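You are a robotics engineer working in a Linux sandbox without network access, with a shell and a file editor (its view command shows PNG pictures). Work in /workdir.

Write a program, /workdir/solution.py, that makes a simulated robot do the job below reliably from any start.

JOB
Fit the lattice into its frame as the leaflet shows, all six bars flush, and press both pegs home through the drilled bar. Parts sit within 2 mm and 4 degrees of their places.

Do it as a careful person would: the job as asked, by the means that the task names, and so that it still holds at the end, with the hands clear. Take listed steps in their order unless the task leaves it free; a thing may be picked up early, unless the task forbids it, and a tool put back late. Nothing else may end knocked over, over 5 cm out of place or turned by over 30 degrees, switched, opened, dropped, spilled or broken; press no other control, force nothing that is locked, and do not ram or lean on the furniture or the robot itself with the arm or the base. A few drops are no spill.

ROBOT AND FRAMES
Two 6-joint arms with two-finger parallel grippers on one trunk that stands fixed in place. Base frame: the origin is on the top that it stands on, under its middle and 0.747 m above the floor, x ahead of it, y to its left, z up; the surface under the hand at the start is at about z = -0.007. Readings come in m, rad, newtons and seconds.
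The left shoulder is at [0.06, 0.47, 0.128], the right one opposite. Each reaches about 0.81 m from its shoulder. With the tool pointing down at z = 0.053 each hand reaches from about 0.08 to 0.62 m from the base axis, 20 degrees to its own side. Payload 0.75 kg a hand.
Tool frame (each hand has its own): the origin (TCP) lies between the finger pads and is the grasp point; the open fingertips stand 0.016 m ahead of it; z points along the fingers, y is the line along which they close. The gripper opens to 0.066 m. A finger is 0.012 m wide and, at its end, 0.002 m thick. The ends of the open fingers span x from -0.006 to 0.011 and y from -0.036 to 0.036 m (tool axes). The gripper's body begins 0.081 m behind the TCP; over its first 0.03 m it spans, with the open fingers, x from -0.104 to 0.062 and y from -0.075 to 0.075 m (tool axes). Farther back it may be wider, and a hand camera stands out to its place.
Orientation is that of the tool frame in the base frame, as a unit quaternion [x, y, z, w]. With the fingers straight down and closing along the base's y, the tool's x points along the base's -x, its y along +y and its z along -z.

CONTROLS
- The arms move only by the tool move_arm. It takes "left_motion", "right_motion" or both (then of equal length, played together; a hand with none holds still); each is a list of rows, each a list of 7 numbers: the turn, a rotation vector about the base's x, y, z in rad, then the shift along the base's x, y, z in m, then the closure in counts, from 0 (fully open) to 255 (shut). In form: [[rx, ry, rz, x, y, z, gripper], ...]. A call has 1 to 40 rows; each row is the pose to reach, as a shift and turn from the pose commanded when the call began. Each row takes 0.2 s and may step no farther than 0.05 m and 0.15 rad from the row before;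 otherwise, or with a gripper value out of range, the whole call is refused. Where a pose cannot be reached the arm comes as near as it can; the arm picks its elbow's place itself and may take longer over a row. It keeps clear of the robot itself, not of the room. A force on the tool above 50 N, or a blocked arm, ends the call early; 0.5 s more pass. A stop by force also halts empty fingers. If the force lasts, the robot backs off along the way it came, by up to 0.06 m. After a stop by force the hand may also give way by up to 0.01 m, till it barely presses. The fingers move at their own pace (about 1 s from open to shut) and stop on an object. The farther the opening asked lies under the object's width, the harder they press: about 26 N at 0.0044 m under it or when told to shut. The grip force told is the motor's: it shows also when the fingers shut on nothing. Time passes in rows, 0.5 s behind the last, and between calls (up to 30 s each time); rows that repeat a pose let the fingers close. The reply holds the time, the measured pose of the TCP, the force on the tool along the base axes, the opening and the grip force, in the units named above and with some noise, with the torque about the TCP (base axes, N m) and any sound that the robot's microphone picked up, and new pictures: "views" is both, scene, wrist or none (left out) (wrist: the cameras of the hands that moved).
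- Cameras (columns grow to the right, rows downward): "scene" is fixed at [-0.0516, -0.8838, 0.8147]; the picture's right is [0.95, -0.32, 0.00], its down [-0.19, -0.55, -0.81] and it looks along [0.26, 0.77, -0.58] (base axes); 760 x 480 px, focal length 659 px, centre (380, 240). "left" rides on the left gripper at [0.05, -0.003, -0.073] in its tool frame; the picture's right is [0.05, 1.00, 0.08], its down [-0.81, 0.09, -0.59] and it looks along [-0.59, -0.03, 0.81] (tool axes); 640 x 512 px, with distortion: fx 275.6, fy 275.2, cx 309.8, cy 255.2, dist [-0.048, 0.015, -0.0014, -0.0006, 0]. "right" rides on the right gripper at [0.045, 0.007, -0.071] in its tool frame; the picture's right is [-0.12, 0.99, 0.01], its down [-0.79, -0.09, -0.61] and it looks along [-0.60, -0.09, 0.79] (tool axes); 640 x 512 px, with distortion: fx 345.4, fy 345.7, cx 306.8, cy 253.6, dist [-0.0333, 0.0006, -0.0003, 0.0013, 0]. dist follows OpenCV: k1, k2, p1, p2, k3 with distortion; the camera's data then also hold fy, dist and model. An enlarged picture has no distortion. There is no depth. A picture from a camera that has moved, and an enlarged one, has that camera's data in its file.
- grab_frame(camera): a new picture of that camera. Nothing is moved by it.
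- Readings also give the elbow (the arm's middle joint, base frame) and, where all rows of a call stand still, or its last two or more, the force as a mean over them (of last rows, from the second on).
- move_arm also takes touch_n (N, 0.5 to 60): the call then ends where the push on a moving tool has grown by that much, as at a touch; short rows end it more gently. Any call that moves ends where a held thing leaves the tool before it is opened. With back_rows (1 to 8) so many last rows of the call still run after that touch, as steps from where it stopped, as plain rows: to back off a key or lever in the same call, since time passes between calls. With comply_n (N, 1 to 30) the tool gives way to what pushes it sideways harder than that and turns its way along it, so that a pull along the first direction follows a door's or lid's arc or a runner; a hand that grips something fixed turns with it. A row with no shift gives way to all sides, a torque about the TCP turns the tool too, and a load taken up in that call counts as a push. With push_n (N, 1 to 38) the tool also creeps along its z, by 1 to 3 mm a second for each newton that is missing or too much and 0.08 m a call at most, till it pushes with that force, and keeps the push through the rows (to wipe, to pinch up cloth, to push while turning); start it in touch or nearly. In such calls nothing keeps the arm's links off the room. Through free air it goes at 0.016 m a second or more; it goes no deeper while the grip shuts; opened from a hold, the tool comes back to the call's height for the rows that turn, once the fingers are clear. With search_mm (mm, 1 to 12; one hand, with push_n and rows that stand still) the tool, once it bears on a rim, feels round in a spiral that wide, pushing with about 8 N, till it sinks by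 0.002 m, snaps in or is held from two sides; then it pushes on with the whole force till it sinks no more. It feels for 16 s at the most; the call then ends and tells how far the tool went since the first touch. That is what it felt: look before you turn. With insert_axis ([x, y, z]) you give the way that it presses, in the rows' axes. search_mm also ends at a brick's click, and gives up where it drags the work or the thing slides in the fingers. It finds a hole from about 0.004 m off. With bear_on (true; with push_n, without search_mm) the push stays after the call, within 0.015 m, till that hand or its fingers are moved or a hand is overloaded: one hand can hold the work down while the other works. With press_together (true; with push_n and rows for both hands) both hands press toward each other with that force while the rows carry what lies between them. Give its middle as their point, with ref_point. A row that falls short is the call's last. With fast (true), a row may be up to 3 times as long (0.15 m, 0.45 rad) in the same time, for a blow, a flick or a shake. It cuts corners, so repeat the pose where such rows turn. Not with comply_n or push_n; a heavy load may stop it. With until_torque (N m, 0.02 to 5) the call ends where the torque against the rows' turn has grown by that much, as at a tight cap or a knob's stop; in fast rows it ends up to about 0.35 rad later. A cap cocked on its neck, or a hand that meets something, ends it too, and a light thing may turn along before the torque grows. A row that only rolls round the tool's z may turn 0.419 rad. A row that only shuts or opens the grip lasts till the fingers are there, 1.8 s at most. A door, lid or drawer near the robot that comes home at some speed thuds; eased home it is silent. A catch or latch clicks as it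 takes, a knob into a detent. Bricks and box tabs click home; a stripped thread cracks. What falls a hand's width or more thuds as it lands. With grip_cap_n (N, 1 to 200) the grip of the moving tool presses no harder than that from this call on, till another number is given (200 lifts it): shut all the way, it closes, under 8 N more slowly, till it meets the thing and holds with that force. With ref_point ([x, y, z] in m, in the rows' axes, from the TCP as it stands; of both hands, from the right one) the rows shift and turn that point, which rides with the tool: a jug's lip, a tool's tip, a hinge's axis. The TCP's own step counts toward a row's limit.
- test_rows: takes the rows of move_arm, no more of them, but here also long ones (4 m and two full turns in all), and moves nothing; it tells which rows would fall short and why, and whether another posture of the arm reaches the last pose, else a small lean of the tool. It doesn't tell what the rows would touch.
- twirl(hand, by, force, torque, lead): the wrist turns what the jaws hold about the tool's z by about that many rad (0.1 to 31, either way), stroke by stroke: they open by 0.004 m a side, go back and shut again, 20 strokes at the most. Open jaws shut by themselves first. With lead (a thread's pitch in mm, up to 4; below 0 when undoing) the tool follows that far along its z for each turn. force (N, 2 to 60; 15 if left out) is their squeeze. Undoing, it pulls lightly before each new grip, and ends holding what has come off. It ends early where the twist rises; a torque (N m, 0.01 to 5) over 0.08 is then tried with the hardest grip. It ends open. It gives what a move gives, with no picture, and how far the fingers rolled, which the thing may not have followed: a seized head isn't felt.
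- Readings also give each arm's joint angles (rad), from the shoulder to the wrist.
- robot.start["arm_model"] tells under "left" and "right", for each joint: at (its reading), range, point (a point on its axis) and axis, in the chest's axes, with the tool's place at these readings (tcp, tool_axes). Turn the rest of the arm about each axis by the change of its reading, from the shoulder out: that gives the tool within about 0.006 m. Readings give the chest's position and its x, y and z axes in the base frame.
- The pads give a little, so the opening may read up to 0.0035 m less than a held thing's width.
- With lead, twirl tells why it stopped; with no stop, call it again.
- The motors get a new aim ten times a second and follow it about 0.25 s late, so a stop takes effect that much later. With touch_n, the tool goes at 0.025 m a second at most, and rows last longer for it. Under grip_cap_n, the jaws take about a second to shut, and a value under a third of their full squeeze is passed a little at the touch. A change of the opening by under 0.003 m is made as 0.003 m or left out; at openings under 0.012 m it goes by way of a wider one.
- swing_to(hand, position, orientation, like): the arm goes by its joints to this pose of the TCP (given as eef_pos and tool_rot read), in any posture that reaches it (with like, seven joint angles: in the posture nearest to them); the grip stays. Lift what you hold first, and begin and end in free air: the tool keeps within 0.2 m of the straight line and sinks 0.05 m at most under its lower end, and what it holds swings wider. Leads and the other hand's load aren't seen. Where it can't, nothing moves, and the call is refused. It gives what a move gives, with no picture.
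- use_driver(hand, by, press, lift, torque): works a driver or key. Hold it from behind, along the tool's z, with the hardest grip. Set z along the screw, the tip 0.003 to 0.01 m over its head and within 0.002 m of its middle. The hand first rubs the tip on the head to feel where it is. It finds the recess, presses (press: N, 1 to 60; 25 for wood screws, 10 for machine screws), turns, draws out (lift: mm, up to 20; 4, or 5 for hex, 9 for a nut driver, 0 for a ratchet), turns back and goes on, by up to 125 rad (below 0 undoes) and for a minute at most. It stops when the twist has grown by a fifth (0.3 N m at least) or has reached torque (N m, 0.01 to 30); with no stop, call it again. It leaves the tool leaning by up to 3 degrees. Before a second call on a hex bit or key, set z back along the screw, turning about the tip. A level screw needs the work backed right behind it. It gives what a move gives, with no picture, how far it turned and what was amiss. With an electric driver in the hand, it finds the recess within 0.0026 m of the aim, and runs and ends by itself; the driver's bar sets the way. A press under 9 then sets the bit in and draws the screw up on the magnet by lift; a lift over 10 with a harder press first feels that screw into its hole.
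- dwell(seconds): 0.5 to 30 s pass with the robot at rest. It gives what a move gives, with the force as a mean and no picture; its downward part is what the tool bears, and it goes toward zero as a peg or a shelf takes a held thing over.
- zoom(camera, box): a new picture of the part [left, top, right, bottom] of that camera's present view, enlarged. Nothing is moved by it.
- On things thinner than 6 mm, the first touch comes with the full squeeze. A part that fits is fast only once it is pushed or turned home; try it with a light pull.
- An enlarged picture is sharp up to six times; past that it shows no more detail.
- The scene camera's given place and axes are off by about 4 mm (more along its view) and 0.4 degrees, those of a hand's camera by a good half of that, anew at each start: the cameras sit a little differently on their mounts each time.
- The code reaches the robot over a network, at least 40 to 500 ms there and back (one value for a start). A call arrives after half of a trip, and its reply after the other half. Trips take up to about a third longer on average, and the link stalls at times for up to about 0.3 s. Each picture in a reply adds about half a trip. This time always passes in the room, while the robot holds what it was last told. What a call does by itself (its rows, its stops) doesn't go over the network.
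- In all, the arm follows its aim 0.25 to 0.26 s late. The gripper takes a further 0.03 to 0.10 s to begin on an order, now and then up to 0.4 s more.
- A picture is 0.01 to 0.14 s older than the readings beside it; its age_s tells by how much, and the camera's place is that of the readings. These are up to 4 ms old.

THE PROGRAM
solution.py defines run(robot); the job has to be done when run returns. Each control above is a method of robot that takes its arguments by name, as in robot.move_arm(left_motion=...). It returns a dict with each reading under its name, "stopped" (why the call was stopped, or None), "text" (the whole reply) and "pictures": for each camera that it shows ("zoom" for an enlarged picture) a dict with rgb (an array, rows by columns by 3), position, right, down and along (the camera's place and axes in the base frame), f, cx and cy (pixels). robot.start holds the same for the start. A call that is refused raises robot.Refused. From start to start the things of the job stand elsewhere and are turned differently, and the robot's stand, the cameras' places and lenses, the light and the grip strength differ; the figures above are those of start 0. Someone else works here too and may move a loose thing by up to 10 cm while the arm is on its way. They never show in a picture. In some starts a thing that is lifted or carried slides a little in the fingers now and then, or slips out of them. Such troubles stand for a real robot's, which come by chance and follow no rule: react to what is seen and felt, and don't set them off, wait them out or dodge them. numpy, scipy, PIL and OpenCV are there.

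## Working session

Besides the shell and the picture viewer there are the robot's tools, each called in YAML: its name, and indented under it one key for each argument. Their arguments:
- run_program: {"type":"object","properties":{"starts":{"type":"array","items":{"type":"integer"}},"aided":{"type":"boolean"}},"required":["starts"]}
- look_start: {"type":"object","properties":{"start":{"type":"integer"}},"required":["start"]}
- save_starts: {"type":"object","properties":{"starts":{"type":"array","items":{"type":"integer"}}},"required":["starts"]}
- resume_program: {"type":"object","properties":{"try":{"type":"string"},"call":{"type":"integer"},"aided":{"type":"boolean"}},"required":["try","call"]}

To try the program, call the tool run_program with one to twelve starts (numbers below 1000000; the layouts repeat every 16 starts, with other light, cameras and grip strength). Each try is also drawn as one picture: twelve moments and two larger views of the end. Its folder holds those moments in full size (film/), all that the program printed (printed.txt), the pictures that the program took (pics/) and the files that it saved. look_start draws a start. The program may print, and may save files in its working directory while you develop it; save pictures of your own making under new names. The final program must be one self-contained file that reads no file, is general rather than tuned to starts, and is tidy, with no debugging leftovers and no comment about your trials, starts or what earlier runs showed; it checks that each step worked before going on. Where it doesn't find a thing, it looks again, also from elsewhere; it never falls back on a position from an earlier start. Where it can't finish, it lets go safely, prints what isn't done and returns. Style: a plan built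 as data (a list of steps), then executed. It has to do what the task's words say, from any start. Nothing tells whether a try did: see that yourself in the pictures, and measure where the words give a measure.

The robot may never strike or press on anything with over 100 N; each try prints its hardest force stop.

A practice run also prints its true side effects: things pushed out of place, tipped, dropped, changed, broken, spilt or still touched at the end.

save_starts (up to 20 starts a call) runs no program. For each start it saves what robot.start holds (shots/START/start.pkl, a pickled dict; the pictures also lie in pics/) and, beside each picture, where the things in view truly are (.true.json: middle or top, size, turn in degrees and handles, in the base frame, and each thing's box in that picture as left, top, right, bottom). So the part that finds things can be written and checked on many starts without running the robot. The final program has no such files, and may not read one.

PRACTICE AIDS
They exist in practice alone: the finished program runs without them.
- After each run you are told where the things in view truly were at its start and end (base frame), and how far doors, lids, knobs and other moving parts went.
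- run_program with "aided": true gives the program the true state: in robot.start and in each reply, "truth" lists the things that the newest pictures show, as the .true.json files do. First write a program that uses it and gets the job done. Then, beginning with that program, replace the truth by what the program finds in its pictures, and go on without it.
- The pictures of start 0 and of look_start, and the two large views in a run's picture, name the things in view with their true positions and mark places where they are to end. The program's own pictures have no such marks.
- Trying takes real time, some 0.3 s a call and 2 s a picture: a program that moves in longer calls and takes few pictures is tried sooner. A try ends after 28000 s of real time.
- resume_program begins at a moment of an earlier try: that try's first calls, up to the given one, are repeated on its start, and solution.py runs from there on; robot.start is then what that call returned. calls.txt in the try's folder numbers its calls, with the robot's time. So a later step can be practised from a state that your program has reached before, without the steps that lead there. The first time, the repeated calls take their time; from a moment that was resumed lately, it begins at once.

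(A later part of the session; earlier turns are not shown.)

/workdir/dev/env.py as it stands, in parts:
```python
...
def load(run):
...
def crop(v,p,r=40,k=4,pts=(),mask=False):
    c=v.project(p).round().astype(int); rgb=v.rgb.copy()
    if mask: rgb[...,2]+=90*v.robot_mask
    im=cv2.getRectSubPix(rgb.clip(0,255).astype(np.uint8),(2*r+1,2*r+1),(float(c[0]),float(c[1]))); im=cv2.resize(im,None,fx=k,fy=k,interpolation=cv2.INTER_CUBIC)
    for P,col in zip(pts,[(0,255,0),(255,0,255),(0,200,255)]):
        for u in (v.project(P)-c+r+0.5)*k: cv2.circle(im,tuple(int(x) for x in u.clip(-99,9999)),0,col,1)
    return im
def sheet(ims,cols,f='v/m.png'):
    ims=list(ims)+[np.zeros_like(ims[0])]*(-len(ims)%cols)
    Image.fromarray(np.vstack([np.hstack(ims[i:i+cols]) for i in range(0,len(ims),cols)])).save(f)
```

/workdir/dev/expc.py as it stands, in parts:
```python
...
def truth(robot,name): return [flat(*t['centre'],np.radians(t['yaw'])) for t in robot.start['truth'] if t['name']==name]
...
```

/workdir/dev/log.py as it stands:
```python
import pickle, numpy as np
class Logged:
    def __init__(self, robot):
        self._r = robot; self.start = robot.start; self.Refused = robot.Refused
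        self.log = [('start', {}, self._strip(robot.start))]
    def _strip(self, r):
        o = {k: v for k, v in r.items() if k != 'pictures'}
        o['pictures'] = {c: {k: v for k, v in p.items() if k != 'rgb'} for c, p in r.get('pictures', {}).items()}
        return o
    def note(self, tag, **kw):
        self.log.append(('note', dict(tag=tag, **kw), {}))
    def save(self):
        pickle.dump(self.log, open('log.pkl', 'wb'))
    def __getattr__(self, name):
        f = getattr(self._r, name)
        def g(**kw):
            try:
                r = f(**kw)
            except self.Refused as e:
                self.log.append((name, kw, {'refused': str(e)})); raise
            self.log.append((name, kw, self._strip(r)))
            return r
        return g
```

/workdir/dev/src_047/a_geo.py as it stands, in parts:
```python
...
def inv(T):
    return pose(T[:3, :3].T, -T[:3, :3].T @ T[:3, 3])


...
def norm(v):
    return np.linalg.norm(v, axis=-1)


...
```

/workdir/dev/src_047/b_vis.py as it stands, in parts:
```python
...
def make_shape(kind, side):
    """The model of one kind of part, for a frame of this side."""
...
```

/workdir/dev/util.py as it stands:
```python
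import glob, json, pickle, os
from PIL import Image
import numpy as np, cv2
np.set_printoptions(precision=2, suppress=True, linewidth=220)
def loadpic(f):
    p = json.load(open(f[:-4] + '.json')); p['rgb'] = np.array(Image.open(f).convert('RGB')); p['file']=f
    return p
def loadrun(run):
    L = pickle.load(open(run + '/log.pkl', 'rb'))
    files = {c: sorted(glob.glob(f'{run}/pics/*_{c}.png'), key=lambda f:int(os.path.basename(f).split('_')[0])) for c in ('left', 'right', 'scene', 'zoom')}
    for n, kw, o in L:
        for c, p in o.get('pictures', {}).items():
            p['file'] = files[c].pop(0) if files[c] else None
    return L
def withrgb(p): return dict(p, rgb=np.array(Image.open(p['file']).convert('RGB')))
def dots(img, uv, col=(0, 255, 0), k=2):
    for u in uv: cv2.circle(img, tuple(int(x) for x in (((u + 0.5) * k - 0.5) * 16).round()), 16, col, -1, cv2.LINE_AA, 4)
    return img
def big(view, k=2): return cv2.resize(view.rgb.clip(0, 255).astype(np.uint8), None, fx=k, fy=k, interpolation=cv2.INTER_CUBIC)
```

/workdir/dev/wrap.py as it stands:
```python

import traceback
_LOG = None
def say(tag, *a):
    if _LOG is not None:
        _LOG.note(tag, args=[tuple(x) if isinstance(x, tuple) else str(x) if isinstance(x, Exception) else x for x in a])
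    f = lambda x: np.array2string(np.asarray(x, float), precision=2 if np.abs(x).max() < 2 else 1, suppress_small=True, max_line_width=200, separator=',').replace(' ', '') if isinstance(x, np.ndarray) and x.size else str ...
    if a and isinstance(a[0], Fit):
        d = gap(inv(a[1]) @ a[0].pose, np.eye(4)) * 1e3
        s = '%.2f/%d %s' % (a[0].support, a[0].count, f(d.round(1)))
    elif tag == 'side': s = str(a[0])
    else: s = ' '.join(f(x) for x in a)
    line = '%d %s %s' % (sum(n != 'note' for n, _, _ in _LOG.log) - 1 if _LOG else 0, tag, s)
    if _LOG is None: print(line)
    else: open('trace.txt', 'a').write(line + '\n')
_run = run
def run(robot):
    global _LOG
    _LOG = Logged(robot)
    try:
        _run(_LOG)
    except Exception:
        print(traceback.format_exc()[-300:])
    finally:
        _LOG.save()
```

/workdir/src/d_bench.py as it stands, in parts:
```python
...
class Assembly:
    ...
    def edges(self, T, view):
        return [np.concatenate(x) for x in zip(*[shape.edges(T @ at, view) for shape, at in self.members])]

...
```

run_program:
  starts: [2,3,4,5,6,8,9,10,11,12,13,14]
  aided: true

```text
start 2: the program ran to its end; ended at 489 s after 177 calls; force stops 0; side effects: lt peg1 was dropped, not set down; picture: runs/053_start2/film.png
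truly, at the start (base frame, m): lattice frame middle [0.251, 0.013, 0.008], turned -72.0 degrees; pale lattice bar middle [0.22, 0.18, 0.008], turned 18.0 degrees; pale lattice bar middle [0.412, -0.248, 0.008], turned -175.0 degrees; pale lattice bar middle [0.31, -0.179, 0.008], turned 9.0 degrees; brown lattice bar middle [0.203, 0.233, 0.008], turned 22.0 degrees; drilled lattice bar middle [0.301, -0.131, 0.008], turned 14.0 degrees; brown lattice bar middle [0.065, 0.272, 0.008], turned -176.0 degrees; dark peg middle [0.206, 0.359, 0.024], turned -152.0 degrees; dark peg middle [0.246, 0.363, 0.024], turned -109.0 degrees; lattice leaflet middle [0.552, 0.051, 0.136], turned -77.0 degrees; peg block middle [0.226, 0.361, 0.006], turned 6.0 degrees; brass spacer middle [0.297, -0.304, 0.007], turned -90.0 degrees; red wedge middle [0.116, 0.617, 0.023], turned -73.0 degrees; brass spacer middle [0.389, -0.32, 0.007], turned -124.0 degrees
truly, at the end (base frame, m): lattice frame middle [0.252, 0.012, 0.008], turned -72.0 degrees; pale lattice bar middle [0.236, 0.064, 0.008], turned 18.0 degrees; pale lattice bar middle [0.269, -0.041, 0.008], turned -162.0 degrees; pale lattice bar middle [0.252, 0.012, 0.008], turned 18.0 degrees; brown lattice bar middle [0.2, -0.005, 0.008], turned -72.0 degrees; drilled lattice bar middle [0.252, 0.011, 0.008], turned 108.0 degrees; brown lattice bar middle [0.304, 0.028, 0.008], turned 108.0 degrees; dark peg middle [0.286, -0.094, 0.016], turned -178.0 degrees; dark peg middle [0.229, 0.304, 0.0], turned -33.0 degrees; peg block middle [0.226, 0.361, 0.006], turned 6.0 degrees; brass spacer middle [0.297, -0.304, 0.007], turned -90.0 degrees; short rail blank middle [0.263, -0.595, 0.008], turned -95.0 degrees;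 brass spacer middle [0.389, -0.32, 0.007], turned -124.0 degrees; red wedge middle [0.116, 0.617, 0.023], turned -73.0 degrees; guide bar middle [0.476, -0.517, 0.004], turned -78.0 degrees; drill jig leaflet middle [0.677, -0.487, 0.136], turned -76.0 degrees
All steps are done.

start 3: the program ran to its end; ended at 642 s after 228 calls; force stops 0; side effects: none; picture: runs/053_start3/film.png
truly, at the start (base frame, m): lattice frame middle [0.317, -0.006, 0.007], turned -77.0 degrees; pale lattice bar middle [0.28, -0.187, 0.007], turned -166.0 degrees; pale lattice bar middle [0.418, -0.249, 0.007], turned 13.0 degrees; pale lattice bar middle [0.298, 0.222, 0.007], turned -164.0 degrees; brown lattice bar middle [0.291, 0.157, 0.007], turned -162.0 degrees; drilled lattice bar middle [0.154, 0.241, 0.007], turned -174.0 degrees; brown lattice bar middle [0.46, -0.197, 0.007], turned 10.0 degrees; dark peg middle [0.298, 0.322, 0.023], turned 45.0 degrees; dark peg middle [0.337, 0.338, 0.023], turned 135.0 degrees; brass spacer middle [0.379, -0.327, 0.006], turned -83.0 degrees; brass spacer middle [0.445, -0.322, 0.006], turned -108.0 degrees; peg block middle [0.317, 0.33, 0.005], turned 22.0 degrees; lattice leaflet middle [0.585, 0.108, 0.133], turned -79.0 degrees
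truly, at the end (base frame, m): lattice frame middle [0.315, 0.001, 0.007], turned -77.0 degrees; pale lattice bar middle [0.315, 0.001, 0.007], turned -167.0 degrees; pale lattice bar middle [0.328, -0.055, 0.007], turned 13.0 degrees; pale lattice bar middle [0.301, 0.056, 0.007], turned -167.0 degrees; brown lattice bar middle [0.37, 0.014, 0.007], turned 103.0 degrees; drilled lattice bar middle [0.315, 0.001, 0.007], turned 103.0 degrees; brown lattice bar middle [0.259, -0.012, 0.007], turned 103.0 degrees; dark peg middle [0.341, -0.111, 0.015], turned -19.0 degrees; dark peg middle [0.343, 0.257, -0.001], turned 112.0 degrees; peg block middle [0.318, 0.333, 0.005], turned 21.0 degrees; brass spacer middle [0.379, -0.327, 0.006], turned -83.0 degrees; short rail blank middle [0.283, -0.619, 0.007], turned -88.0 degrees; red wedge middle [0.219, 0.654, 0.022], turned -87.0 degrees; brass spacer middle [0.445, -0.322, 0.006], turned -108.0 degrees; dowel block middle [0.017, 0.62, 0.006], turned 8.0 degrees; guide bar middle [0.582, -0.586, 0.003], turned -73.0 degrees
Trying to fit the drilled bar: the drilled bar is not where it was
All steps are done.

start 4: the program ran to its end; ended at 498 s after 183 calls; force stops 0; side effects: none; picture: runs/053_start4/film.png
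truly, at the start (base frame, m): lattice frame middle [0.21, 0.007, 0.003], turned 98.0 degrees; pale lattice bar middle [0.281, -0.143, 0.003], turned -172.0 degrees; pale lattice bar middle [0.339, -0.278, 0.003], turned -155.0 degrees; pale lattice bar middle [0.195, 0.191, 0.003], turned 7.0 degrees; brown lattice bar middle [0.342, 0.328, 0.003], turned -170.0 degrees; drilled lattice bar middle [0.234, 0.231, 0.003], turned -170.0 degrees; brown lattice bar middle [0.311, -0.204, 0.003], turned 16.0 degrees; dark peg middle [0.1, 0.305, 0.018], turned -60.0 degrees; dark peg middle [0.139, 0.307, 0.018], turned -72.0 degrees; lattice leaflet middle [0.495, 0.089, 0.122], turned -80.0 degrees; brass spacer middle [0.373, -0.333, 0.003], turned -86.0 degrees; peg block middle [0.12, 0.306, 0.002], turned 2.0 degrees; brass spacer middle [0.26, -0.388, 0.003], turned -108.0 degrees
truly, at the end (base frame, m): lattice frame middle [0.213, 0.008, 0.003], turned 97.0 degrees; pale lattice bar middle [0.213, 0.008, 0.003], turned -173.0 degrees; pale lattice bar middle [0.219, -0.044, 0.003], turned -173.0 degrees; pale lattice bar middle [0.206, 0.061, 0.003], turned 7.0 degrees; brown lattice bar middle [0.265, 0.015, 0.003], turned 97.0 degrees; drilled lattice bar middle [0.212, 0.008, 0.003], turned 97.0 degrees; brown lattice bar middle [0.16, 0.001, 0.003], turned 97.0 degrees; dark peg middle [0.113, 0.354, -0.004], turned -89.0 degrees; dark peg middle [0.226, -0.098, 0.011], turned -84.0 degrees; brass spacer middle [0.26, -0.388, 0.003], turned -108.0 degrees; short rail blank middle [0.218, -0.564, 0.004], turned -105.0 degrees; brass spacer middle [0.373, -0.333, 0.003], turned -86.0 degrees; peg block middle [0.122, 0.307, 0.002], turned 1.0 degrees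; red wedge middle [0.153, 0.634, 0.02], turned -104.0 degrees; guide bar middle [0.508, -0.529, 0.0], turned -84.0 degrees; drill jig leaflet middle [0.637, -0.512, 0.122], turned -80.0 degrees
All steps are done.

start 5: the program ran to its end; ended at 545 s after 191 calls; force stops 0; side effects: lt peg0 was dropped, not set down; picture: runs/053_start5/film.png
truly, at the start (base frame, m): lattice frame middle [0.325, -0.03, 0.009], turned -16.0 degrees; pale lattice bar middle [0.319, -0.359, 0.009], turned 177.0 degrees; pale lattice bar middle [0.33, 0.357, 0.009], turned -164.0 degrees; pale lattice bar middle [0.331, 0.179, 0.009], turned -6.0 degrees; brown lattice bar middle [0.338, -0.237, 0.009], turned -13.0 degrees; drilled lattice bar middle [0.273, -0.286, 0.009], turned 1.0 degrees; brown lattice bar middle [0.359, 0.137, 0.009], turned -5.0 degrees; dark peg middle [0.277, 0.271, 0.025], turned 60.0 degrees; dark peg middle [0.316, 0.277, 0.025], turned -94.0 degrees; peg block middle [0.297, 0.274, 0.008], turned 10.0 degrees; lattice leaflet middle [0.607, -0.022, 0.121], turned -97.0 degrees
truly, at the end (base frame, m): lattice frame middle [0.322, -0.023, 0.009], turned -15.0 degrees; pale lattice bar middle [0.374, -0.037, 0.009], turned -105.0 degrees; pale lattice bar middle [0.27, -0.009, 0.009], turned 75.0 degrees; pale lattice bar middle [0.322, -0.023, 0.009], turned -105.0 degrees; brown lattice bar middle [0.308, -0.075, 0.009], turned -15.0 degrees; drilled lattice bar middle [0.322, -0.023, 0.009], turned -15.0 degrees; brown lattice bar middle [0.337, 0.028, 0.009], turned -15.0 degrees; dark peg middle [0.252, 0.205, 0.002], turned 141.0 degrees; brass spacer middle [0.194, -0.404, 0.008], turned -113.0 degrees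; brass spacer middle [0.36, -0.438, 0.008], turned -51.0 degrees; red wedge middle [0.289, 0.597, 0.027], turned -76.0 degrees; peg block middle [0.294, 0.273, 0.008], turned 11.0 degrees; dowel block middle [0.161, 0.625, 0.008], turned 21.0 degrees; short rail blank middle [0.172, -0.65, 0.009], turned -93.0 degrees; guide bar middle [0.376, -0.667, 0.006], turned -96.0 degrees; drill jig leaflet middle [0.554, -0.681, 0.121], turned -95.0 degrees
All steps are done.

start 6: the program ran to its end; ended at 963 s after 320 calls; force stops 0; side effects: none; picture: runs/053_start6/film.png
truly, at the start (base frame, m): lattice frame middle [0.234, 0.168, 0.003], turned -176.0 degrees; pale lattice bar middle [0.319, 0.313, 0.003], turned 4.0 degrees; pale lattice bar middle [0.257, 0.59, 0.003], turned 20.0 degrees; pale lattice bar middle [0.277, -0.05, 0.003], turned 176.0 degrees; brown lattice bar middle [0.321, -0.124, 0.003], turned 8.0 degrees; drilled lattice bar middle [0.287, -0.183, 0.003], turned -180.0 degrees; brown lattice bar middle [0.349, 0.379, 0.003], turned 4.0 degrees; dark peg middle [0.298, 0.467, 0.018], turned 22.0 degrees; dark peg middle [0.335, 0.47, 0.018], turned 69.0 degrees; guide bar middle [0.48, -0.445, 0.001], turned -88.0 degrees; short rail blank middle [0.264, -0.393, 0.003], turned -90.0 degrees; bush block middle [0.408, -0.663, 0.003], turned 7.0 degrees; brass spacer middle [0.345, -0.267, 0.004], turned -131.0 degrees; drill jig leaflet middle [0.659, -0.402, 0.128], turned -82.0 degrees; brass spacer middle [0.41, -0.245, 0.004], turned -46.0 degrees; peg block middle [0.317, 0.469, 0.002], turned 4.0 degrees
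truly, at the end (base frame, m): lattice frame middle [0.239, 0.161, 0.003], turned -176.0 degrees; pale lattice bar middle [0.239, 0.161, 0.003], turned -86.0 degrees; pale lattice bar middle [0.289, 0.164, 0.003], turned -86.0 degrees; pale lattice bar middle [0.189, 0.158, 0.003], turned 94.0 degrees; brown lattice bar middle [0.242, 0.111, 0.003], turned 4.0 degrees; drilled lattice bar middle [0.239, 0.161, 0.003], turned -176.0 degrees; brown lattice bar middle [0.236, 0.211, 0.003], turned 4.0 degrees; dark peg middle [0.3, 0.468, 0.015], turned 90.0 degrees; dark peg middle [0.34, 0.168, 0.01], turned 52.0 degrees; short rail blank middle [0.264, -0.393, 0.003], turned -90.0 degrees; peg block middle [0.314, 0.469, 0.002], turned 4.0 degrees; brass spacer middle [0.345, -0.267, 0.004], turned -131.0 degrees; guide bar middle [0.48, -0.445, 0.001], turned -88.0 degrees; brass spacer middle [0.41, -0.245, 0.004], turned -46.0 degrees; bush block middle [0.408, -0.663, 0.003], turned 7.0 degrees; red wedge middle [0.18, 0.744, 0.018], turned -75.0 degrees
Trying to set the first peg: the peg does not go in
Trying to set the first peg: no loose peg is seen
Trying to drop: no loose peg is seen
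Trying to drop: no loose peg is seen
Trying to drop: no loose peg is seen
Trying to drop: no loose peg is seen
Not done: drop

start 8: the program ran to its end; ended at 615 s after 196 calls; force stops 0; side effects: none; picture: runs/053_start8/film.png
truly, at the start (base frame, m): lattice frame middle [0.299, -0.107, 0.009], turned -107.0 degrees; pale lattice bar middle [0.331, 0.063, 0.009], turned -3.0 degrees; pale lattice bar middle [0.255, 0.251, 0.009], turned 149.0 degrees; pale lattice bar middle [0.354, -0.444, 0.009], turned 163.0 degrees; brown lattice bar middle [0.302, -0.303, 0.009], turned 167.0 degrees; drilled lattice bar middle [0.407, 0.112, 0.009], turned 175.0 degrees; brown lattice bar middle [0.249, -0.333, 0.009], turned -9.0 degrees; lattice leaflet middle [0.584, -0.208, 0.128], turned -97.0 degrees; peg block middle [0.474, 0.223, 0.008], turned -12.0 degrees; brass spacer middle [0.277, -0.512, 0.009], turned -142.0 degrees; brass spacer middle [0.223, -0.5, 0.009], turned -84.0 degrees
truly, at the end (base frame, m): lattice frame middle [0.297, -0.1, 0.009], turned -106.0 degrees; pale lattice bar middle [0.298, -0.1, 0.009], turned -16.0 degrees; pale lattice bar middle [0.313, -0.046, 0.009], turned 164.0 degrees; pale lattice bar middle [0.282, -0.153, 0.009], turned 164.0 degrees; brown lattice bar middle [0.244, -0.085, 0.009], turned -106.0 degrees; drilled lattice bar middle [0.297, -0.099, 0.009], turned 74.0 degrees; brown lattice bar middle [0.351, -0.115, 0.009], turned 74.0 degrees; dark peg middle [0.417, 0.139, 0.002], turned 121.0 degrees; dark peg middle [0.267, -0.207, 0.017], turned 93.0 degrees; red wedge middle [0.309, 0.532, 0.026], turned -43.0 degrees; brass spacer middle [0.277, -0.512, 0.009],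 turned -142.0 degrees; brass spacer middle [0.223, -0.5, 0.009], turned -84.0 degrees; dowel block middle [0.258, 0.6, 0.008], turned 16.0 degrees; short rail blank middle [0.155, -0.643, 0.009], turned -108.0 degrees; guide bar middle [0.364, -0.725, 0.006], turned -89.0 degrees; peg block middle [0.473, 0.224, 0.008], turned -12.0 degrees
Trying to fit the second pale bar: the pale bar is not where it was
All steps are done.

start 9: the program ran to its end; ended at 531 s after 180 calls; force stops 0; side effects: none; picture: runs/053_start9/film.png
truly, at the start (base frame, m): lattice frame middle [0.301, 0.058, 0.005], turned -76.0 degrees; pale lattice bar middle [0.281, 0.204, 0.005], turned 10.0 degrees; pale lattice bar middle [0.372, -0.266, 0.005], turned -166.0 degrees; pale lattice bar middle [0.246, 0.307, 0.005], turned 7.0 degrees; brown lattice bar middle [0.257, -0.132, 0.005], turned 22.0 degrees; drilled lattice bar middle [0.326, 0.27, 0.005], turned -163.0 degrees; brown lattice bar middle [0.319, -0.189, 0.005], turned -162.0 degrees; dark peg middle [0.336, 0.433, 0.02], turned 35.0 degrees; dark peg middle [0.371, 0.45, 0.02], turned 148.0 degrees; lattice leaflet middle [0.554, 0.067, 0.124], turned -74.0 degrees; brass spacer middle [0.3, -0.386, 0.005], turned -48.0 degrees; brass spacer middle [0.434, -0.349, 0.005], turned -40.0 degrees; peg block middle [0.353, 0.442, 0.003], turned 26.0 degrees
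truly, at the end (base frame, m): lattice frame middle [0.302, 0.058, 0.005], turned -77.0 degrees; pale lattice bar middle [0.302, 0.058, 0.005], turned 13.0 degrees; pale lattice bar middle [0.314, 0.007, 0.005], turned -167.0 degrees; pale lattice bar middle [0.29, 0.109, 0.005], turned 13.0 degrees; brown lattice bar middle [0.353, 0.07, 0.005], turned 103.0 degrees; drilled lattice bar middle [0.302, 0.058, 0.005], turned 103.0 degrees; brown lattice bar middle [0.251, 0.046, 0.005], turned -77.0 degrees; dark peg middle [0.326, -0.045, 0.012], turned -18.0 degrees; dark peg middle [0.368, 0.444, 0.03], turned 139.0 degrees; brass spacer middle [0.3, -0.386, 0.005], turned -48.0 degrees; peg block middle [0.353, 0.442, 0.003], turned 25.0 degrees; short rail blank middle [0.29, -0.546, 0.005], turned -73.0 degrees; brass spacer middle [0.434, -0.349, 0.005], turned -40.0 degrees; guide bar middle [0.532, -0.495, 0.001], turned -89.0 degrees; bush block middle [0.468, -0.75, 0.004], turned 12.0 degrees
All steps are done.

start 10: the program ran to its end; ended at 646 s after 234 calls; force stops 0; side effects: none; picture: runs/053_start10/film.png
truly, at the start (base frame, m): lattice frame middle [0.318, -0.022, 0.007], turned -82.0 degrees; pale lattice bar middle [0.372, 0.428, 0.007], turned 171.0 degrees; pale lattice bar middle [0.36, 0.265, 0.007], turned -170.0 degrees; pale lattice bar middle [0.321, -0.312, 0.007], turned -178.0 degrees; brown lattice bar middle [0.372, 0.197, 0.007], turned 28.0 degrees; drilled lattice bar middle [0.385, -0.202, 0.007], turned 171.0 degrees; brown lattice bar middle [0.294, -0.26, 0.007], turned 3.0 degrees; dark peg middle [0.4, 0.327, 0.024], turned 161.0 degrees; dark peg middle [0.443, 0.328, 0.024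], turned 141.0 degrees; lattice leaflet middle [0.616, 0.002, 0.121], turned -87.0 degrees; peg block middle [0.422, 0.327, 0.006], turned 1.0 degrees; brass spacer middle [0.372, -0.367, 0.006], turned -94.0 degrees; brass spacer middle [0.437, -0.367, 0.006], turned -76.0 degrees
truly, at the end (base frame, m): lattice frame middle [0.319, -0.007, 0.007], turned -83.0 degrees; pale lattice bar middle [0.312, 0.051, 0.007], turned -173.0 degrees; pale lattice bar middle [0.319, -0.007, 0.007], turned -173.0 degrees; pale lattice bar middle [0.326, -0.064, 0.007], turned -173.0 degrees; brown lattice bar middle [0.376, 0.0, 0.007], turned 97.0 degrees; drilled lattice bar middle [0.319, -0.007, 0.007], turned -83.0 degrees; brown lattice bar middle [0.261, -0.014, 0.007], turned 97.0 degrees; dark peg middle [0.334, -0.123, 0.015], turned 160.0 degrees; dark peg middle [0.437, 0.32, 0.035], turned 135.0 degrees; short rail blank middle [0.233, -0.561, 0.007], turned -95.0 degrees; brass spacer middle [0.372, -0.367, 0.006], turned -94.0 degrees; red wedge middle [0.232, 0.625, 0.024], turned -140.0 degrees; brass spacer middle [0.437, -0.367, 0.006], turned -76.0 degrees; peg block middle [0.421, 0.326, 0.006], turned 2.0 degrees; dowel block middle [0.116, 0.628, 0.006], turned 13.0 degrees; guide bar middle [0.491, -0.562, 0.003], turned -74.0 degrees
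Trying to fit the first pale bar: the pale bar is not where it was
All steps are done.

start 11: the program ran to its end; ended at 723 s after 256 calls; force stops 0; side effects: none; picture: runs/053_start11/film.png
truly, at the start (base frame, m): lattice frame middle [0.255, 0.029, 0.007], turned -74.0 degrees; pale lattice bar middle [0.26, 0.197, 0.007], turned 13.0 degrees; pale lattice bar middle [0.388, -0.239, 0.007], turned -177.0 degrees; pale lattice bar middle [0.278, -0.211, 0.007], turned -172.0 degrees; brown lattice bar middle [0.205, -0.149, 0.007], turned 12.0 degrees; drilled lattice bar middle [0.194, 0.253, 0.007], turned -169.0 degrees; brown lattice bar middle [0.288, 0.35, 0.007], turned -163.0 degrees; lattice leaflet middle [0.558, 0.076, 0.135], turned -85.0 degrees; brass spacer middle [0.403, -0.292, 0.006], turned -114.0 degrees; peg block middle [0.093, 0.304, 0.005], turned -13.0 degrees
truly, at the end (base frame, m): lattice frame middle [0.175, 0.222, 0.007], turned -79.0 degrees; pale lattice bar middle [0.164, 0.276, 0.007], turned 11.0 degrees; pale lattice bar middle [0.186, 0.167, 0.007], turned -169.0 degrees; pale lattice bar middle [0.175, 0.222, 0.007], turned -169.0 degrees; brown lattice bar middle [0.121, 0.211, 0.007], turned 101.0 degrees; drilled lattice bar middle [0.171, 0.22, 0.015], turned 101.0 degrees; brown lattice bar middle [0.229, 0.232, 0.007], turned 101.0 degrees; dark peg middle [0.058, 0.34, 0.022], turned -173.0 degrees; dark peg middle [0.217, 0.135, -0.001], turned 86.0 degrees; short rail blank middle [0.25, -0.514, 0.007], turned -67.0 degrees; brass spacer middle [0.237, -0.354, 0.006], turned -29.0 degrees; peg block middle [0.078, 0.344, 0.005], turned 11.0 degrees; brass spacer middle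 [0.403, -0.292, 0.006], turned -114.0 degrees; guide bar middle [0.483, -0.508, 0.003], turned -97.0 degrees; red wedge middle [0.175, 0.705, 0.022], turned -29.0 degrees; drill jig leaflet middle [0.644, -0.513, 0.135], turned -82.0 degrees
Trying to fit the first pale bar: the pale bar is not where it was
Trying to fit the third pale bar: the right arm stopped: stopped in row 4 (right hand): the held thing left the tool; the commanded pose is now the measured one
Trying to set the first peg: the frame is not where it was
Trying to set the first peg: the hand has no proper grip on the peg
Trying to set the first peg: the hand has no proper grip on the peg
Trying to set the first peg: the hand has no proper grip on the peg
Not done: set the first peg; press the first peg home; drop

start 12: the program ran to its end; ended at 688 s after 258 calls; force stops 0; side effects: none; picture: runs/053_start12/film.png
truly, at the start (base frame, m): lattice frame middle [0.251, 0.0, 0.004], turned 93.0 degrees; pale lattice bar middle [0.507, -0.277, 0.004], turned -164.0 degrees; pale lattice bar middle [0.33, -0.194, 0.004], turned 7.0 degrees; pale lattice bar middle [0.177, 0.267, 0.004], turned 7.0 degrees; brown lattice bar middle [0.278, 0.153, 0.004], turned 178.0 degrees; drilled lattice bar middle [0.261, 0.228, 0.004], turned -164.0 degrees; brown lattice bar middle [0.354, -0.235, 0.004], turned 13.0 degrees; dark peg middle [0.235, 0.354, 0.019], turned -133.0 degrees; dark peg middle [0.273, 0.341, 0.019], turned 44.0 degrees; lattice leaflet middle [0.559, 0.052, 0.135], turned -81.0 degrees; peg block middle [0.254, 0.348, 0.002], turned -19.0 degrees; brass spacer middle [0.388, -0.416, 0.003], turned -89.0 degrees
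truly, at the end (base frame, m): lattice frame middle [0.213, 0.279, 0.004], turned 122.0 degrees; pale lattice bar middle [0.242, 0.232, 0.004], turned -148.0 degrees; pale lattice bar middle [0.213, 0.279, 0.004], turned 32.0 degrees; pale lattice bar middle [0.183, 0.325, 0.004], turned 32.0 degrees; brown lattice bar middle [0.259, 0.308, 0.004], turned 122.0 degrees; drilled lattice bar middle [0.213, 0.279, 0.004], turned 122.0 degrees; brown lattice bar middle [0.166, 0.249, 0.004], turned 122.0 degrees; dark peg middle [0.272, 0.185, 0.011], turned -137.0 degrees; dark peg middle [0.229, 0.182, 0.007], turned 124.0 degrees; brass spacer middle [0.295, -0.45, 0.003], turned -79.0 degrees; peg block middle [0.207, 0.452, 0.002], turned 31.0 degrees; brass spacer middle [0.388, -0.416, 0.003], turned -89.0 degrees; red wedge middle [0.216, 0.634, 0.021], turned -54.0 degrees; short rail blank middle [0.285, -0.64, 0.004], turned -85.0 degrees; guide bar middle [0.492, -0.573, -0.001], turned -74.0 degrees; dowel block middle [0.031, 0.63, 0.003], turned 12.0 degrees
Trying to set the first peg: the frame is not where it was
Trying to drop: no loose peg is seen
Trying to drop: the frame is not seen
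Trying to drop: no loose peg is seen
Trying to drop: no loose peg is seen
Not done: drop

start 13: the program ran to its end; ended at 955 s after 376 calls; force stops 0; side effects: none; picture: runs/053_start13/film.png
truly, at the start (base frame, m): lattice frame middle [0.344, -0.08, 0.003], turned -98.0 degrees; pale lattice bar middle [0.353, 0.131, 0.003], turned 178.0 degrees; pale lattice bar middle [0.378, -0.255, 0.003], turned 178.0 degrees; pale lattice bar middle [0.372, 0.167, 0.003], turned -2.0 degrees; brown lattice bar middle [0.342, 0.079, 0.003], turned -5.0 degrees; drilled lattice bar middle [0.28, -0.391, 0.003], turned 167.0 degrees; brown lattice bar middle [0.227, -0.31, 0.003], turned 3.0 degrees; dark peg middle [0.302, 0.256, 0.018], turned 55.0 degrees; dark peg middle [0.336, 0.233, 0.018], turned 121.0 degrees; peg block middle [0.319, 0.245, 0.001], turned -33.0 degrees; lattice leaflet middle [0.633, -0.138, 0.132], turned -96.0 degrees; brass spacer middle [0.279, -0.438, 0.002], turned -56.0 degrees; brass spacer middle [0.363, -0.459, 0.002], turned -145.0 degrees
truly, at the end (base frame, m): lattice frame middle [0.336, -0.074, 0.003], turned -101.0 degrees; pale lattice bar middle [0.336, -0.074, 0.003], turned 169.0 degrees; pale lattice bar middle [0.326, -0.127, 0.003], turned 169.0 degrees; pale lattice bar middle [0.346, -0.02, 0.003], turned -11.0 degrees; brown lattice bar middle [0.282, -0.063, 0.003], turned -101.0 degrees; drilled lattice bar middle [0.331, -0.073, 0.01], turned -101.0 degrees; brown lattice bar middle [0.389, -0.083, 0.003], turned 79.0 degrees; dark peg middle [0.302, 0.279, 0.015], turned -44.0 degrees; dark peg middle [0.346, 0.232, 0.021], turned 103.0 degrees; brass spacer middle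 [0.279, -0.438, 0.002], turned -56.0 degrees; trial dowel middle [0.302, 0.541, 0.019], turned -107.0 degrees; trial dowel middle [0.267, 0.551, 0.019], turned -107.0 degrees; trial dowel middle [0.232, 0.562, 0.019], turned -107.0 degrees; brass spacer middle [0.363, -0.459, 0.002], turned -145.0 degrees; trial dowel middle [0.312, 0.576, 0.019], turned -107.0 degrees; trial dowel middle [0.277, 0.586, 0.019], turned -107.0 degrees
Trying to set the first peg: the peg does not go in
Trying to set the first peg: the peg does not go in
Trying to set the first peg: the peg does not go in
Trying to set the first peg: no loose peg is seen
Not done: set the first peg; press the first peg home; drop

start 14: the program ran to its end; ended at 526 s after 187 calls; force stops 0; side effects: none; picture: runs/053_start14/film.png
truly, at the start (base frame, m): lattice frame middle [0.205, 0.001, 0.007], turned 6.0 degrees; pale lattice bar middle [0.309, 0.179, 0.007], turned 1.0 degrees; pale lattice bar middle [0.328, 0.239, 0.007], turned 11.0 degrees; pale lattice bar middle [0.291, -0.293, 0.007], turned -162.0 degrees; brown lattice bar middle [0.282, 0.305, 0.007], turned 12.0 degrees; drilled lattice bar middle [0.341, -0.153, 0.007], turned 7.0 degrees; brown lattice bar middle [0.204, -0.218, 0.007], turned 14.0 degrees; dark peg middle [0.268, 0.381, 0.023], turned 40.0 degrees; dark peg middle [0.31, 0.378, 0.023], turned 102.0 degrees; guide bar middle [0.49, -0.556, 0.002], turned -95.0 degrees; brass spacer middle [0.336, -0.345, 0.007], turned -74.0 degrees; short rail blank middle [0.293, -0.585, 0.006], turned -90.0 degrees; brass spacer middle [0.274, -0.348, 0.007], turned -93.0 degrees; drill jig leaflet middle [0.648, -0.542, 0.127], turned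 -84.0 degrees; peg block middle [0.289, 0.38, 0.005], turned -4.0 degrees; bush block middle [0.388, -0.793, 0.006], turned 6.0 degrees
truly, at the end (base frame, m): lattice frame middle [0.206, -0.002, 0.007], turned 6.0 degrees; pale lattice bar middle [0.206, -0.003, 0.007], turned -84.0 degrees; pale lattice bar middle [0.262, 0.004, 0.007], turned -84.0 degrees; pale lattice bar middle [0.15, -0.009, 0.007], turned -84.0 degrees; brown lattice bar middle [0.2, 0.054, 0.007], turned 6.0 degrees; drilled lattice bar middle [0.206, -0.002, 0.007], turned 6.0 degrees; brown lattice bar middle [0.212, -0.059, 0.007], turned 6.0 degrees; dark peg middle [0.319, 0.011, 0.015], turned 43.0 degrees; dark peg middle [0.228, 0.216, -0.001], turned 172.0 degrees; peg block middle [0.285, 0.379, 0.005], turned -3.0 degrees; brass spacer middle [0.274, -0.348, 0.007], turned -93.0 degrees; brass spacer middle [0.336, -0.345, 0.007], turned -74.0 degrees; short rail blank middle [0.293, -0.585, 0.006], turned -90.0 degrees; guide bar middle [0.49, -0.556, 0.002], turned -95.0 degrees; drill jig leaflet middle [0.648, -0.542, 0.127], turned -84.0 degrees; bush block middle [0.388, -0.793, 0.006], turned 6.0 degrees
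All steps are done.
```

```bash
cd /workdir && cat > dev/pegtr.py <<'EOF'
import sys,pickle,numpy as np
for run in sys.argv[1:]:
    L=pickle.load(open(run+'/log.pkl','rb')); k=-1; on=False; print(run); last=None; cnt=0
    for n,kw,o in L:
        if n!='note':
            k+=1; t=o.get('truth') or []; t=t if isinstance(t,list) else t['things']; last=t or last; continue
        tag,a=kw['tag'],kw['args']
        if tag=='plan' and a[0]=='peg': on=True; print(k,'plan',a[1:4])
        if on and tag=='over': ov=a[0]
        if on and tag in('in','sunk','TROUBLE'):
            fr=[x for x in last if x['name']=='lattice frame']; dr=[x for x in last if 'drilled' in x['name']]
            s=''
            if fr and dr:
                d=dr[0]; y=np.radians(d['yaw']); holes=[np.array(d['centre'])+e*0.462*d['size'][0]*np.array([np.cos(y),np.sin(y),0]) for e in(-1,1)]
                pg=[x for x in last if x['name']=='dark peg']
                if pg:
                    p,h=min(((p,h) for p in pg for h in holes),key=lambda q:np.linalg.norm((np.array(q[0]['centre'])-q[1])[:2]))
                    s='true off %s foot %.0f tilt %d; bar dz %.0f frame %s'%(((np.array(p['centre'])-h)[:2]*1e3).round(),(p['foot_top_z'][0]-fr[0]['foot_top_z'][1])*1e3,p['tilt'],(d['centre'][2]-fr[0]['centre'][2])*1e3,fr[0]['centre'])
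            print(k,tag,*([np.round(x,1) for x in a[:2]] if tag!='TROUBLE' else a),s); cnt+=1
            if cnt>13: break
EOF
python3 dev/pegtr.py runs/053_start{11,12,13,6}
```

```text
runs/053_start11
162 plan ['left', np.float64(0.15), np.float64(18.0)]
177 in [ 1.4 -2.2 -1.1] [-1.1  1.   6.3] true off [-3.  1.] foot 0 tilt 4; bar dz 0 frame [0.253, 0.024, 0.007]
184 in [ 1.3 -2.7 -0.5] [-0.4 -3.5  8.1] true off [ 2. -0.] foot 0 tilt 3; bar dz 0 frame [0.253, 0.024, 0.007]
185 sunk [ -0.9  -0.5 -20.1] [-2.   1.5  6.3] true off [ 0. -0.] foot -15 tilt 4; bar dz 0 frame [0.253, 0.027, 0.007]
187 TROUBLE the frame is not where it was true off [-1.  3.] foot -17 tilt 4; bar dz 1 frame [0.254, 0.025, 0.024]
201 plan ['left', np.float64(1.99), np.float64(2.0)]
209 TROUBLE the hand has no proper grip on the peg true off [25. 25.] foot -25 tilt 90; bar dz 8 frame [0.175, 0.222, 0.007]
223 plan ['left', np.float64(2.03), np.float64(26.0)]
232 TROUBLE the hand has no proper grip on the peg true off [25. 25.] foot -25 tilt 90; bar dz 8 frame [0.175, 0.222, 0.007]
243 plan ['left', np.float64(2.21), np.float64(33.0)]
255 TROUBLE the hand has no proper grip on the peg true off [25. 25.] foot -25 tilt 90; bar dz 8 frame [0.175, 0.222, 0.007]
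runs/053_start12
123 plan ['left', np.float64(0.33), np.float64(26.0)]
135 in [ 1.8 -4.5 -0.2] [ 3.6 -8.4  9.2] true off [ 0. -6.] foot 0 tilt 1; bar dz 0 frame [0.255, -0.004, 0.004]
143 in [ 0.9 -2.  -1.1] [-0.1  0.9  6.5] true off [-1. -3.] foot -1 tilt 5; bar dz 0 frame [0.255, -0.004, 0.004]
144 sunk [  2.1  -1.6 -16.2] [ 2.  -6.4 10.1] true off [ 0. -1.] foot -16 tilt 4; bar dz 2 frame [0.255, -0.005, 0.004]
146 TROUBLE the frame is not where it was true off [-1.  1.] foot -17 tilt 3; bar dz 3 frame [0.254, -0.003, 0.018]
160 plan ['left', np.float64(0.21), np.float64(10.0)]
176 in [ 6.2 -8.8  1.6] [ 2.6 -2.6 20.1] true off [-0.  0.] foot -22 tilt 4; bar dz 0 frame [0.207, 0.286, 0.004]
185 in [  0.4   1.6 -10.5] [-0.7  0.7  5.3] true off [1. 0.] foot -22 tilt 3; bar dz 0 frame [0.206, 0.288, 0.004]
186 sunk [  3.5  -3.3 -11.8] [-1.   1.6 20.3] true off [-1. -1.] foot -22 tilt 4; bar dz 0 frame [0.208, 0.286, 0.004]
195 in [-1.7  0.2 -8.7] [-0.6  0.6  3.1] true off [-1. -1.] foot -22 tilt 3; bar dz 0 frame [0.208, 0.286, 0.004]
196 sunk [  2.7  -2.7 -12.9] [-1.6  3.2 16.7] true off [ 0. -1.] foot -22 tilt 4; bar dz 0 frame [0.21, 0.283, 0.004]
203 in [ 1.9  0.6 -5.7] [0.1 1.  7.5] true off [ 0. -1.] foot -22 tilt 4; bar dz 0 frame [0.21, 0.283, 0.004]
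204 sunk [  0.1  -0.2 -17.9] [ 0.6 -1.1 10.5] true off [1. 1.] foot -22 tilt 3; bar dz 0 frame [0.213, 0.279, 0.004]
215 TROUBLE no loose peg is seen true off [0. 0.] foot -22 tilt 2; bar dz 0 frame [0.213, 0.279, 0.004]
230 TROUBLE the frame is not seen true off [0. 0.] foot -22 tilt 2; bar dz 0 frame [0.213, 0.279, 0.004]
243 TROUBLE no loose peg is seen true off [0. 0.] foot -22 tilt 2; bar dz 0 frame [0.213, 0.279, 0.004]
runs/053_start13
127 plan ['left', np.float64(2.22), np.float64(40.0)]
141 in [ 1.2 -2.9 -3.6] [ 1.7 -4.   4. ] true off [-1.  0.] foot -4 tilt 2; bar dz 0 frame [0.344, -0.079, 0.003]
149 in [ 1.2 -2.8  1. ] [-0.5  2.7  7.1] true off [-1. -3.] foot 0 tilt 5; bar dz 0 frame [0.344, -0.08, 0.003]
150 sunk [ 3.4 -4.3 -8.3] [ 2.1 -4.5 11.5] true off [ 0. -2.] foot -9 tilt 11; bar dz 1 frame [0.344, -0.081, 0.003]
159 in [ 3.4 -3.7  8.2] [-3.9  7.1 14. ] true off [ 6. -2.] foot 9 tilt 11; bar dz 8 frame [0.344, -0.079, 0.003]
168 in [-0.2 -3.9  0.6] [ 0.5  2.6 11.9] true off [ 7. -4.] foot 1 tilt 14; bar dz 8 frame [0.341, -0.076, 0.003]
176 in [ 1.  -1.8  0.8] [-4.5  9.3  9.1] true off [ 7. -6.] foot 0 tilt 19; bar dz 8 frame [0.339, -0.072, 0.003]
185 in [ 1.2 -0.4 -2.4] [0.2 0.6 9.5] true off [13. -8.] foot -3 tilt 22; bar dz 7 frame [0.337, -0.069, 0.003]
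186 TROUBLE the peg does not go in true off [14. -7.] foot 8 tilt 24; bar dz 10 frame [0.336, -0.066, 0.003]
210 plan ['left', np.float64(1.63), np.float64(40.0)]
226 in [ 4.6 -2.5  3.4] [ 4.2 -5.4 12.4] true off [11.  1.] foot 4 tilt 2; bar dz 8 frame [0.335, -0.066, 0.003]
234 in [ 1.5 -4.   2. ] [ 0.8 -1.3  9.6] true off [ 5. -2.] foot 4 tilt 2; bar dz 7 frame [0.335, -0.067, 0.003]
235 sunk [ 3.3 -7.3  1.8] [-2.   7.9 15.5] true off [ 5. -3.] foot 4 tilt 4; bar dz 7 frame [0.335, -0.069, 0.003]
241 in [ 1.6 -2.9  2.3] [ 0.6 -0.5  8.4] true off [ 7. -0.] foot 4 tilt 6; bar dz 7 frame [0.335, -0.069, 0.003]
247 in [ 1.  -2.7  2.8] [ 2.9 -6.1  9.4] true off [ 5. -1.] foot 3 tilt 11; bar dz 7 frame [0.335, -0.069, 0.003]
256 in [ 1.6 -3.2  3.4] [-0.4 -1.9  9. ] true off [ 6. -4.] foot 3 tilt 10; bar dz 7 frame [0.335, -0.069, 0.003]
runs/053_start6
139 plan ['left', np.float64(0.18), np.float64(18.0)]
154 in [ 2.4 -1.8 -1. ] [-1.3  2.9 14.2] true off [ 1. -4.] foot 0 tilt 1; bar dz 0 frame [0.239, 0.161, 0.003]
161 in [ 2.  -2.6 -0.6] [-4.   3.8 14.7] true off [ 2. -4.] foot 0 tilt 2; bar dz 0 frame [0.239, 0.161, 0.003]
162 sunk [ 8.2 -5.5 -0.9] [-3.5  7.1 23. ] true off [ 5. -6.] foot -1 tilt 11; bar dz 1 frame [0.239, 0.161, 0.003]
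169 in [ 0.5 -0.9 -6. ] [0.7 1.5 7.2] true off [-4. -1.] foot -1 tilt 13; bar dz 0 frame [0.239, 0.161, 0.003]
170 sunk [ 7.  -2.9 -7.8] [ 2.5 -0.9 14.5] true off [ 0. -2.] foot -1 tilt 23; bar dz 0 frame [0.239, 0.161, 0.003]
179 in [-0.2 -0.8 -7.5] [ 0.9 -0.5  5.1] true off [-2. -2.] foot -1 tilt 21; bar dz 0 frame [0.239, 0.161, 0.003]
180 sunk [ 4.4 -2.9 -9.3] [-0.1  3.1 15.2] true off [ 0. -2.] foot -1 tilt 29; bar dz 0 frame [0.239, 0.161, 0.003]
189 in [ 0.3 -0.3 -7.8] [ 1.4 -0.3  2.9] true off [-2. -0.] foot 1 tilt 28; bar dz 0 frame [0.239, 0.161, 0.003]
190 sunk [  2.9  -1.9 -10.8] [ 0.3  0.4 14.8] true off [ 0. -1.] foot -1 tilt 32; bar dz 0 frame [0.239, 0.161, 0.003]
196 in [ 0.9  0.6 -8.6] [ 1.3 -0.4  3.8] true off [-2.  1.] foot 2 tilt 33; bar dz 0 frame [0.239, 0.161, 0.003]
197 sunk [  2.3  -0.7 -12. ] [-1.1  1.9 14.2] true off [-2. -0.] foot -1 tilt 34; bar dz 0 frame [0.239, 0.161, 0.003]
198 TROUBLE the peg does not go in true off [-2.  1.] foot 17 tilt 34; bar dz 0 frame [0.239, 0.161, 0.003]
222 TROUBLE no loose peg is seen true off [ -6. 302.] foot -12 tilt 0; bar dz 0 frame [0.239, 0.161, 0.003]
235 plan ['left', np.float64(0.22), np.float64(18.0)]
251 in [ 3.3 -3.  -1.2] [-0.3  1.3 14.5] true off [ 2. -6.] foot 0 tilt 1; bar dz 0 frame [0.239, 0.161, 0.003]
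```

```bash
cd /workdir && python3 dev/pegtr.py runs/053_start{2,3,4,5,8,9,10,14} | sed 's/; bar dz.*//'
```

```text
runs/053_start2
122 plan ['left', np.float64(0.23), np.float64(18.0)]
138 in [ 0.   0.3 -9.5] [ 0.5 -4.2  3.4] true off [ 1. -1.] foot -10 tilt 7
139 sunk [ -0.6   1.1 -21.7] [ 0.4 -0.5  7.7] true off [-0.  0.] foot -22 tilt 3
runs/053_start3
143 plan ['left', np.float64(0.9), np.float64(33.0)]
158 in [ 1.9 -2.1 -0.2] [-2.3  5.2  6.5] true off [4. 0.] foot 0 tilt 0
164 in [ 0.7 -2.9 -0.8] [ 0.7 -1.3  7.2] true off [ 3. -1.] foot -1 tilt 2
165 sunk [  0.9  -4.5 -10.6] [ 1.2 -0.9 11.1] true off [ 0. -2.] foot -9 tilt 9
173 in [-0.3  0.2 -8.3] [-0.2 -1.1  4.5] true off [ 1. -0.] foot -11 tilt 1
174 sunk [  0.3  -1.7 -12.4] [-1.7  1.5 12.5] true off [1. 0.] foot -16 tilt 5
183 in [ 1.   0.1 -8.5] [ 1.2 -0.6  2.9] true off [1. 0.] foot -9 tilt 2
184 sunk [  1.   -1.  -15.3] [ 1.1  0.8 12.4] true off [ 1. -1.] foot -16 tilt 3
runs/053_start4
125 plan ['left', np.float64(0.11), np.float64(18.0)]
140 in [ 1.3 -2.2 -5.8] [-0.1 -1.8  3. ] true off [-0. -0.] foot -5 tilt 1
141 sunk [  0.6  -1.  -15.4] [0.1 3.2 8.2] true off [-0.  1.] foot -15 tilt 3
runs/053_start5
126 plan ['left', np.float64(0.87), np.float64(33.0)]
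140 in [ 2.2 -2.6  0.5] [ 1.  -2.   7.6] true off [-1. -3.] foot 0 tilt 1
146 in [ 1.7  1.8 -7.8] [-5.8  8.5  2.7] true off [0. 0.] foot -9 tilt 1
147 sunk [  1.8   0.9 -14.4] [-0.3  1.  10.1] true off [ 0. -1.] foot -15 tilt 1
runs/053_start8
139 plan ['left', np.float64(2.11), np.float64(40.0)]
151 in [ 1.3 -2.3 -0. ] [ 2.2 -6.6  5.9] true off [3. 2.] foot 0 tilt 2
157 in [ 0.4 -0.1 -6.4] [ 1.6 -3.1  3.7] true off [-0.  1.] foot -7 tilt 2
158 sunk [  0.7   0.1 -20.3] [ 1.5 -2.9  6.4] true off [1. 0.] foot -21 tilt 3
runs/053_start9
121 plan ['left', np.float64(0.13), np.float64(18.0)]
133 in [ 2.1 -3.3 -0.4] [ 0.6 -3.3  9.5] true off [ 4. -0.] foot 0 tilt 2
139 in [-1.8  0.1 -9.4] [ 0.6 -1.3  2.8] true off [ 1. -0.] foot -10 tilt 3
140 sunk [ -1.4  -0.8 -15.6] [-0.8  1.1 10.5] true off [ 1. -0.] foot -16 tilt 2
runs/053_start10
142 plan ['left', np.float64(1.12), np.float64(33.0)]
156 in [ 0.9 -1.8 -4.6] [ 0.8 -0.6  2.6] true off [-0. -0.] foot -6 tilt 0
162 in [ 1.3 -3.8 -0. ] [ 1.  -3.9  9.2] true off [ 2. -2.] foot -1 tilt 5
163 sunk [ 2.4 -8.5 -1.3] [-2.8  7.2 15. ] true off [ 3. -4.] foot -2 tilt 13
172 in [ 0.1  0.1 -7. ] [-2.5  3.7  3.8] true off [ 1. -3.] foot -8 tilt 14
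173 sunk [ 2.1 -4.7 -7.2] [ 1.3 -4.7 15.6] true off [ 2. -3.] foot -8 tilt 14
179 in [ 3.4 -1.5  0.8] [-2.7  5.5  5.7] true off [ 4. -4.] foot 0 tilt 14
188 in [-0.9 -0.9 -9. ] [-2.   3.6  2.5] true off [ 1. -2.] foot -10 tilt 12
189 sunk [  0.5  -1.4 -16.3] [-1.5  2.8  9.1] true off [ 1. -1.] foot -17 tilt 9
runs/053_start14
126 plan ['left', np.float64(0.2), np.float64(10.0)]
142 in [-0.3 -2.2 -6.4] [ 1.7 -2.   3.2] true off [-0.  1.] foot -5 tilt 1
143 sunk [ -1.1  -1.6 -18.3] [ 1.8 -2.5  9.5] true off [-0.  1.] foot -18 tilt 3
```

```bash
cd /workdir && cat > dev/t36.py <<'EOF'
from env import *
D=[]
for s in (2,3,4,5,6,8,9,10,11,12,13,14):
    job,V=load(f'runs/053_start{s}'); truth={}; k=-1
    for n,kw,o in job.log:
        if n!='note':
            k+=1; t=o.get('truth') or []; truth[k]=t if isinstance(t,list) else t['things']
    prev=None
    for v in V:
        for n in v.notes:
            if n['tag'] in('in','sunk') and not (s==12 and v.call>146) and not (s==13 and v.call>150):
                foot,force,hold,frame,mouth=n['args']; T=truth[v.call]
                fr=[x for x in T if x['name']=='lattice frame'][0]
                p=min((x for x in T if x['name']=='dark peg'),key=lambda x:norm(np.array(x['centre'])-mouth))
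                arm=v.arm
                D.append(dict(s=s,call=v.call,tag=n['tag'],view=v,prev=prev,foot=foot,force=force,hold=hold,frame=frame,mouth=mouth,L=job.L,true=(p['foot_top_z'][0]-fr['foot_top_z'][1])*1e3,tilt=p['tilt'],tool=v.tool))
        if not any(n['tag'] in('in','sunk') for n in v.notes): prev=v
    for v in V: v.arm=None
pickle.dump(D,open('dev/t36.pkl','wb'))
ims=[]
for d in D:
    if d['s'] in (3,6,10,13):
        v=d['view']; T=d['tool']@inv(d['hold']); sh=make_shape('peg',d['L'])
        im=crop(v,T[:3,3],60,2,[sh.edges(T,v)[0]])[:,50:-50].copy()
        cv2.putText(im,'%d %s %.0f/%.0f t%d'%(d['s'],d['tag'][0],d['foot'][2],d['true'],d['tilt']),(2,12),0,0.42,(255,255,0),1); ims.append(im)
print(len(D),len(ims)); sheet(ims,12)
EOF
python3 dev/t36.py
```

```text
53 32
```

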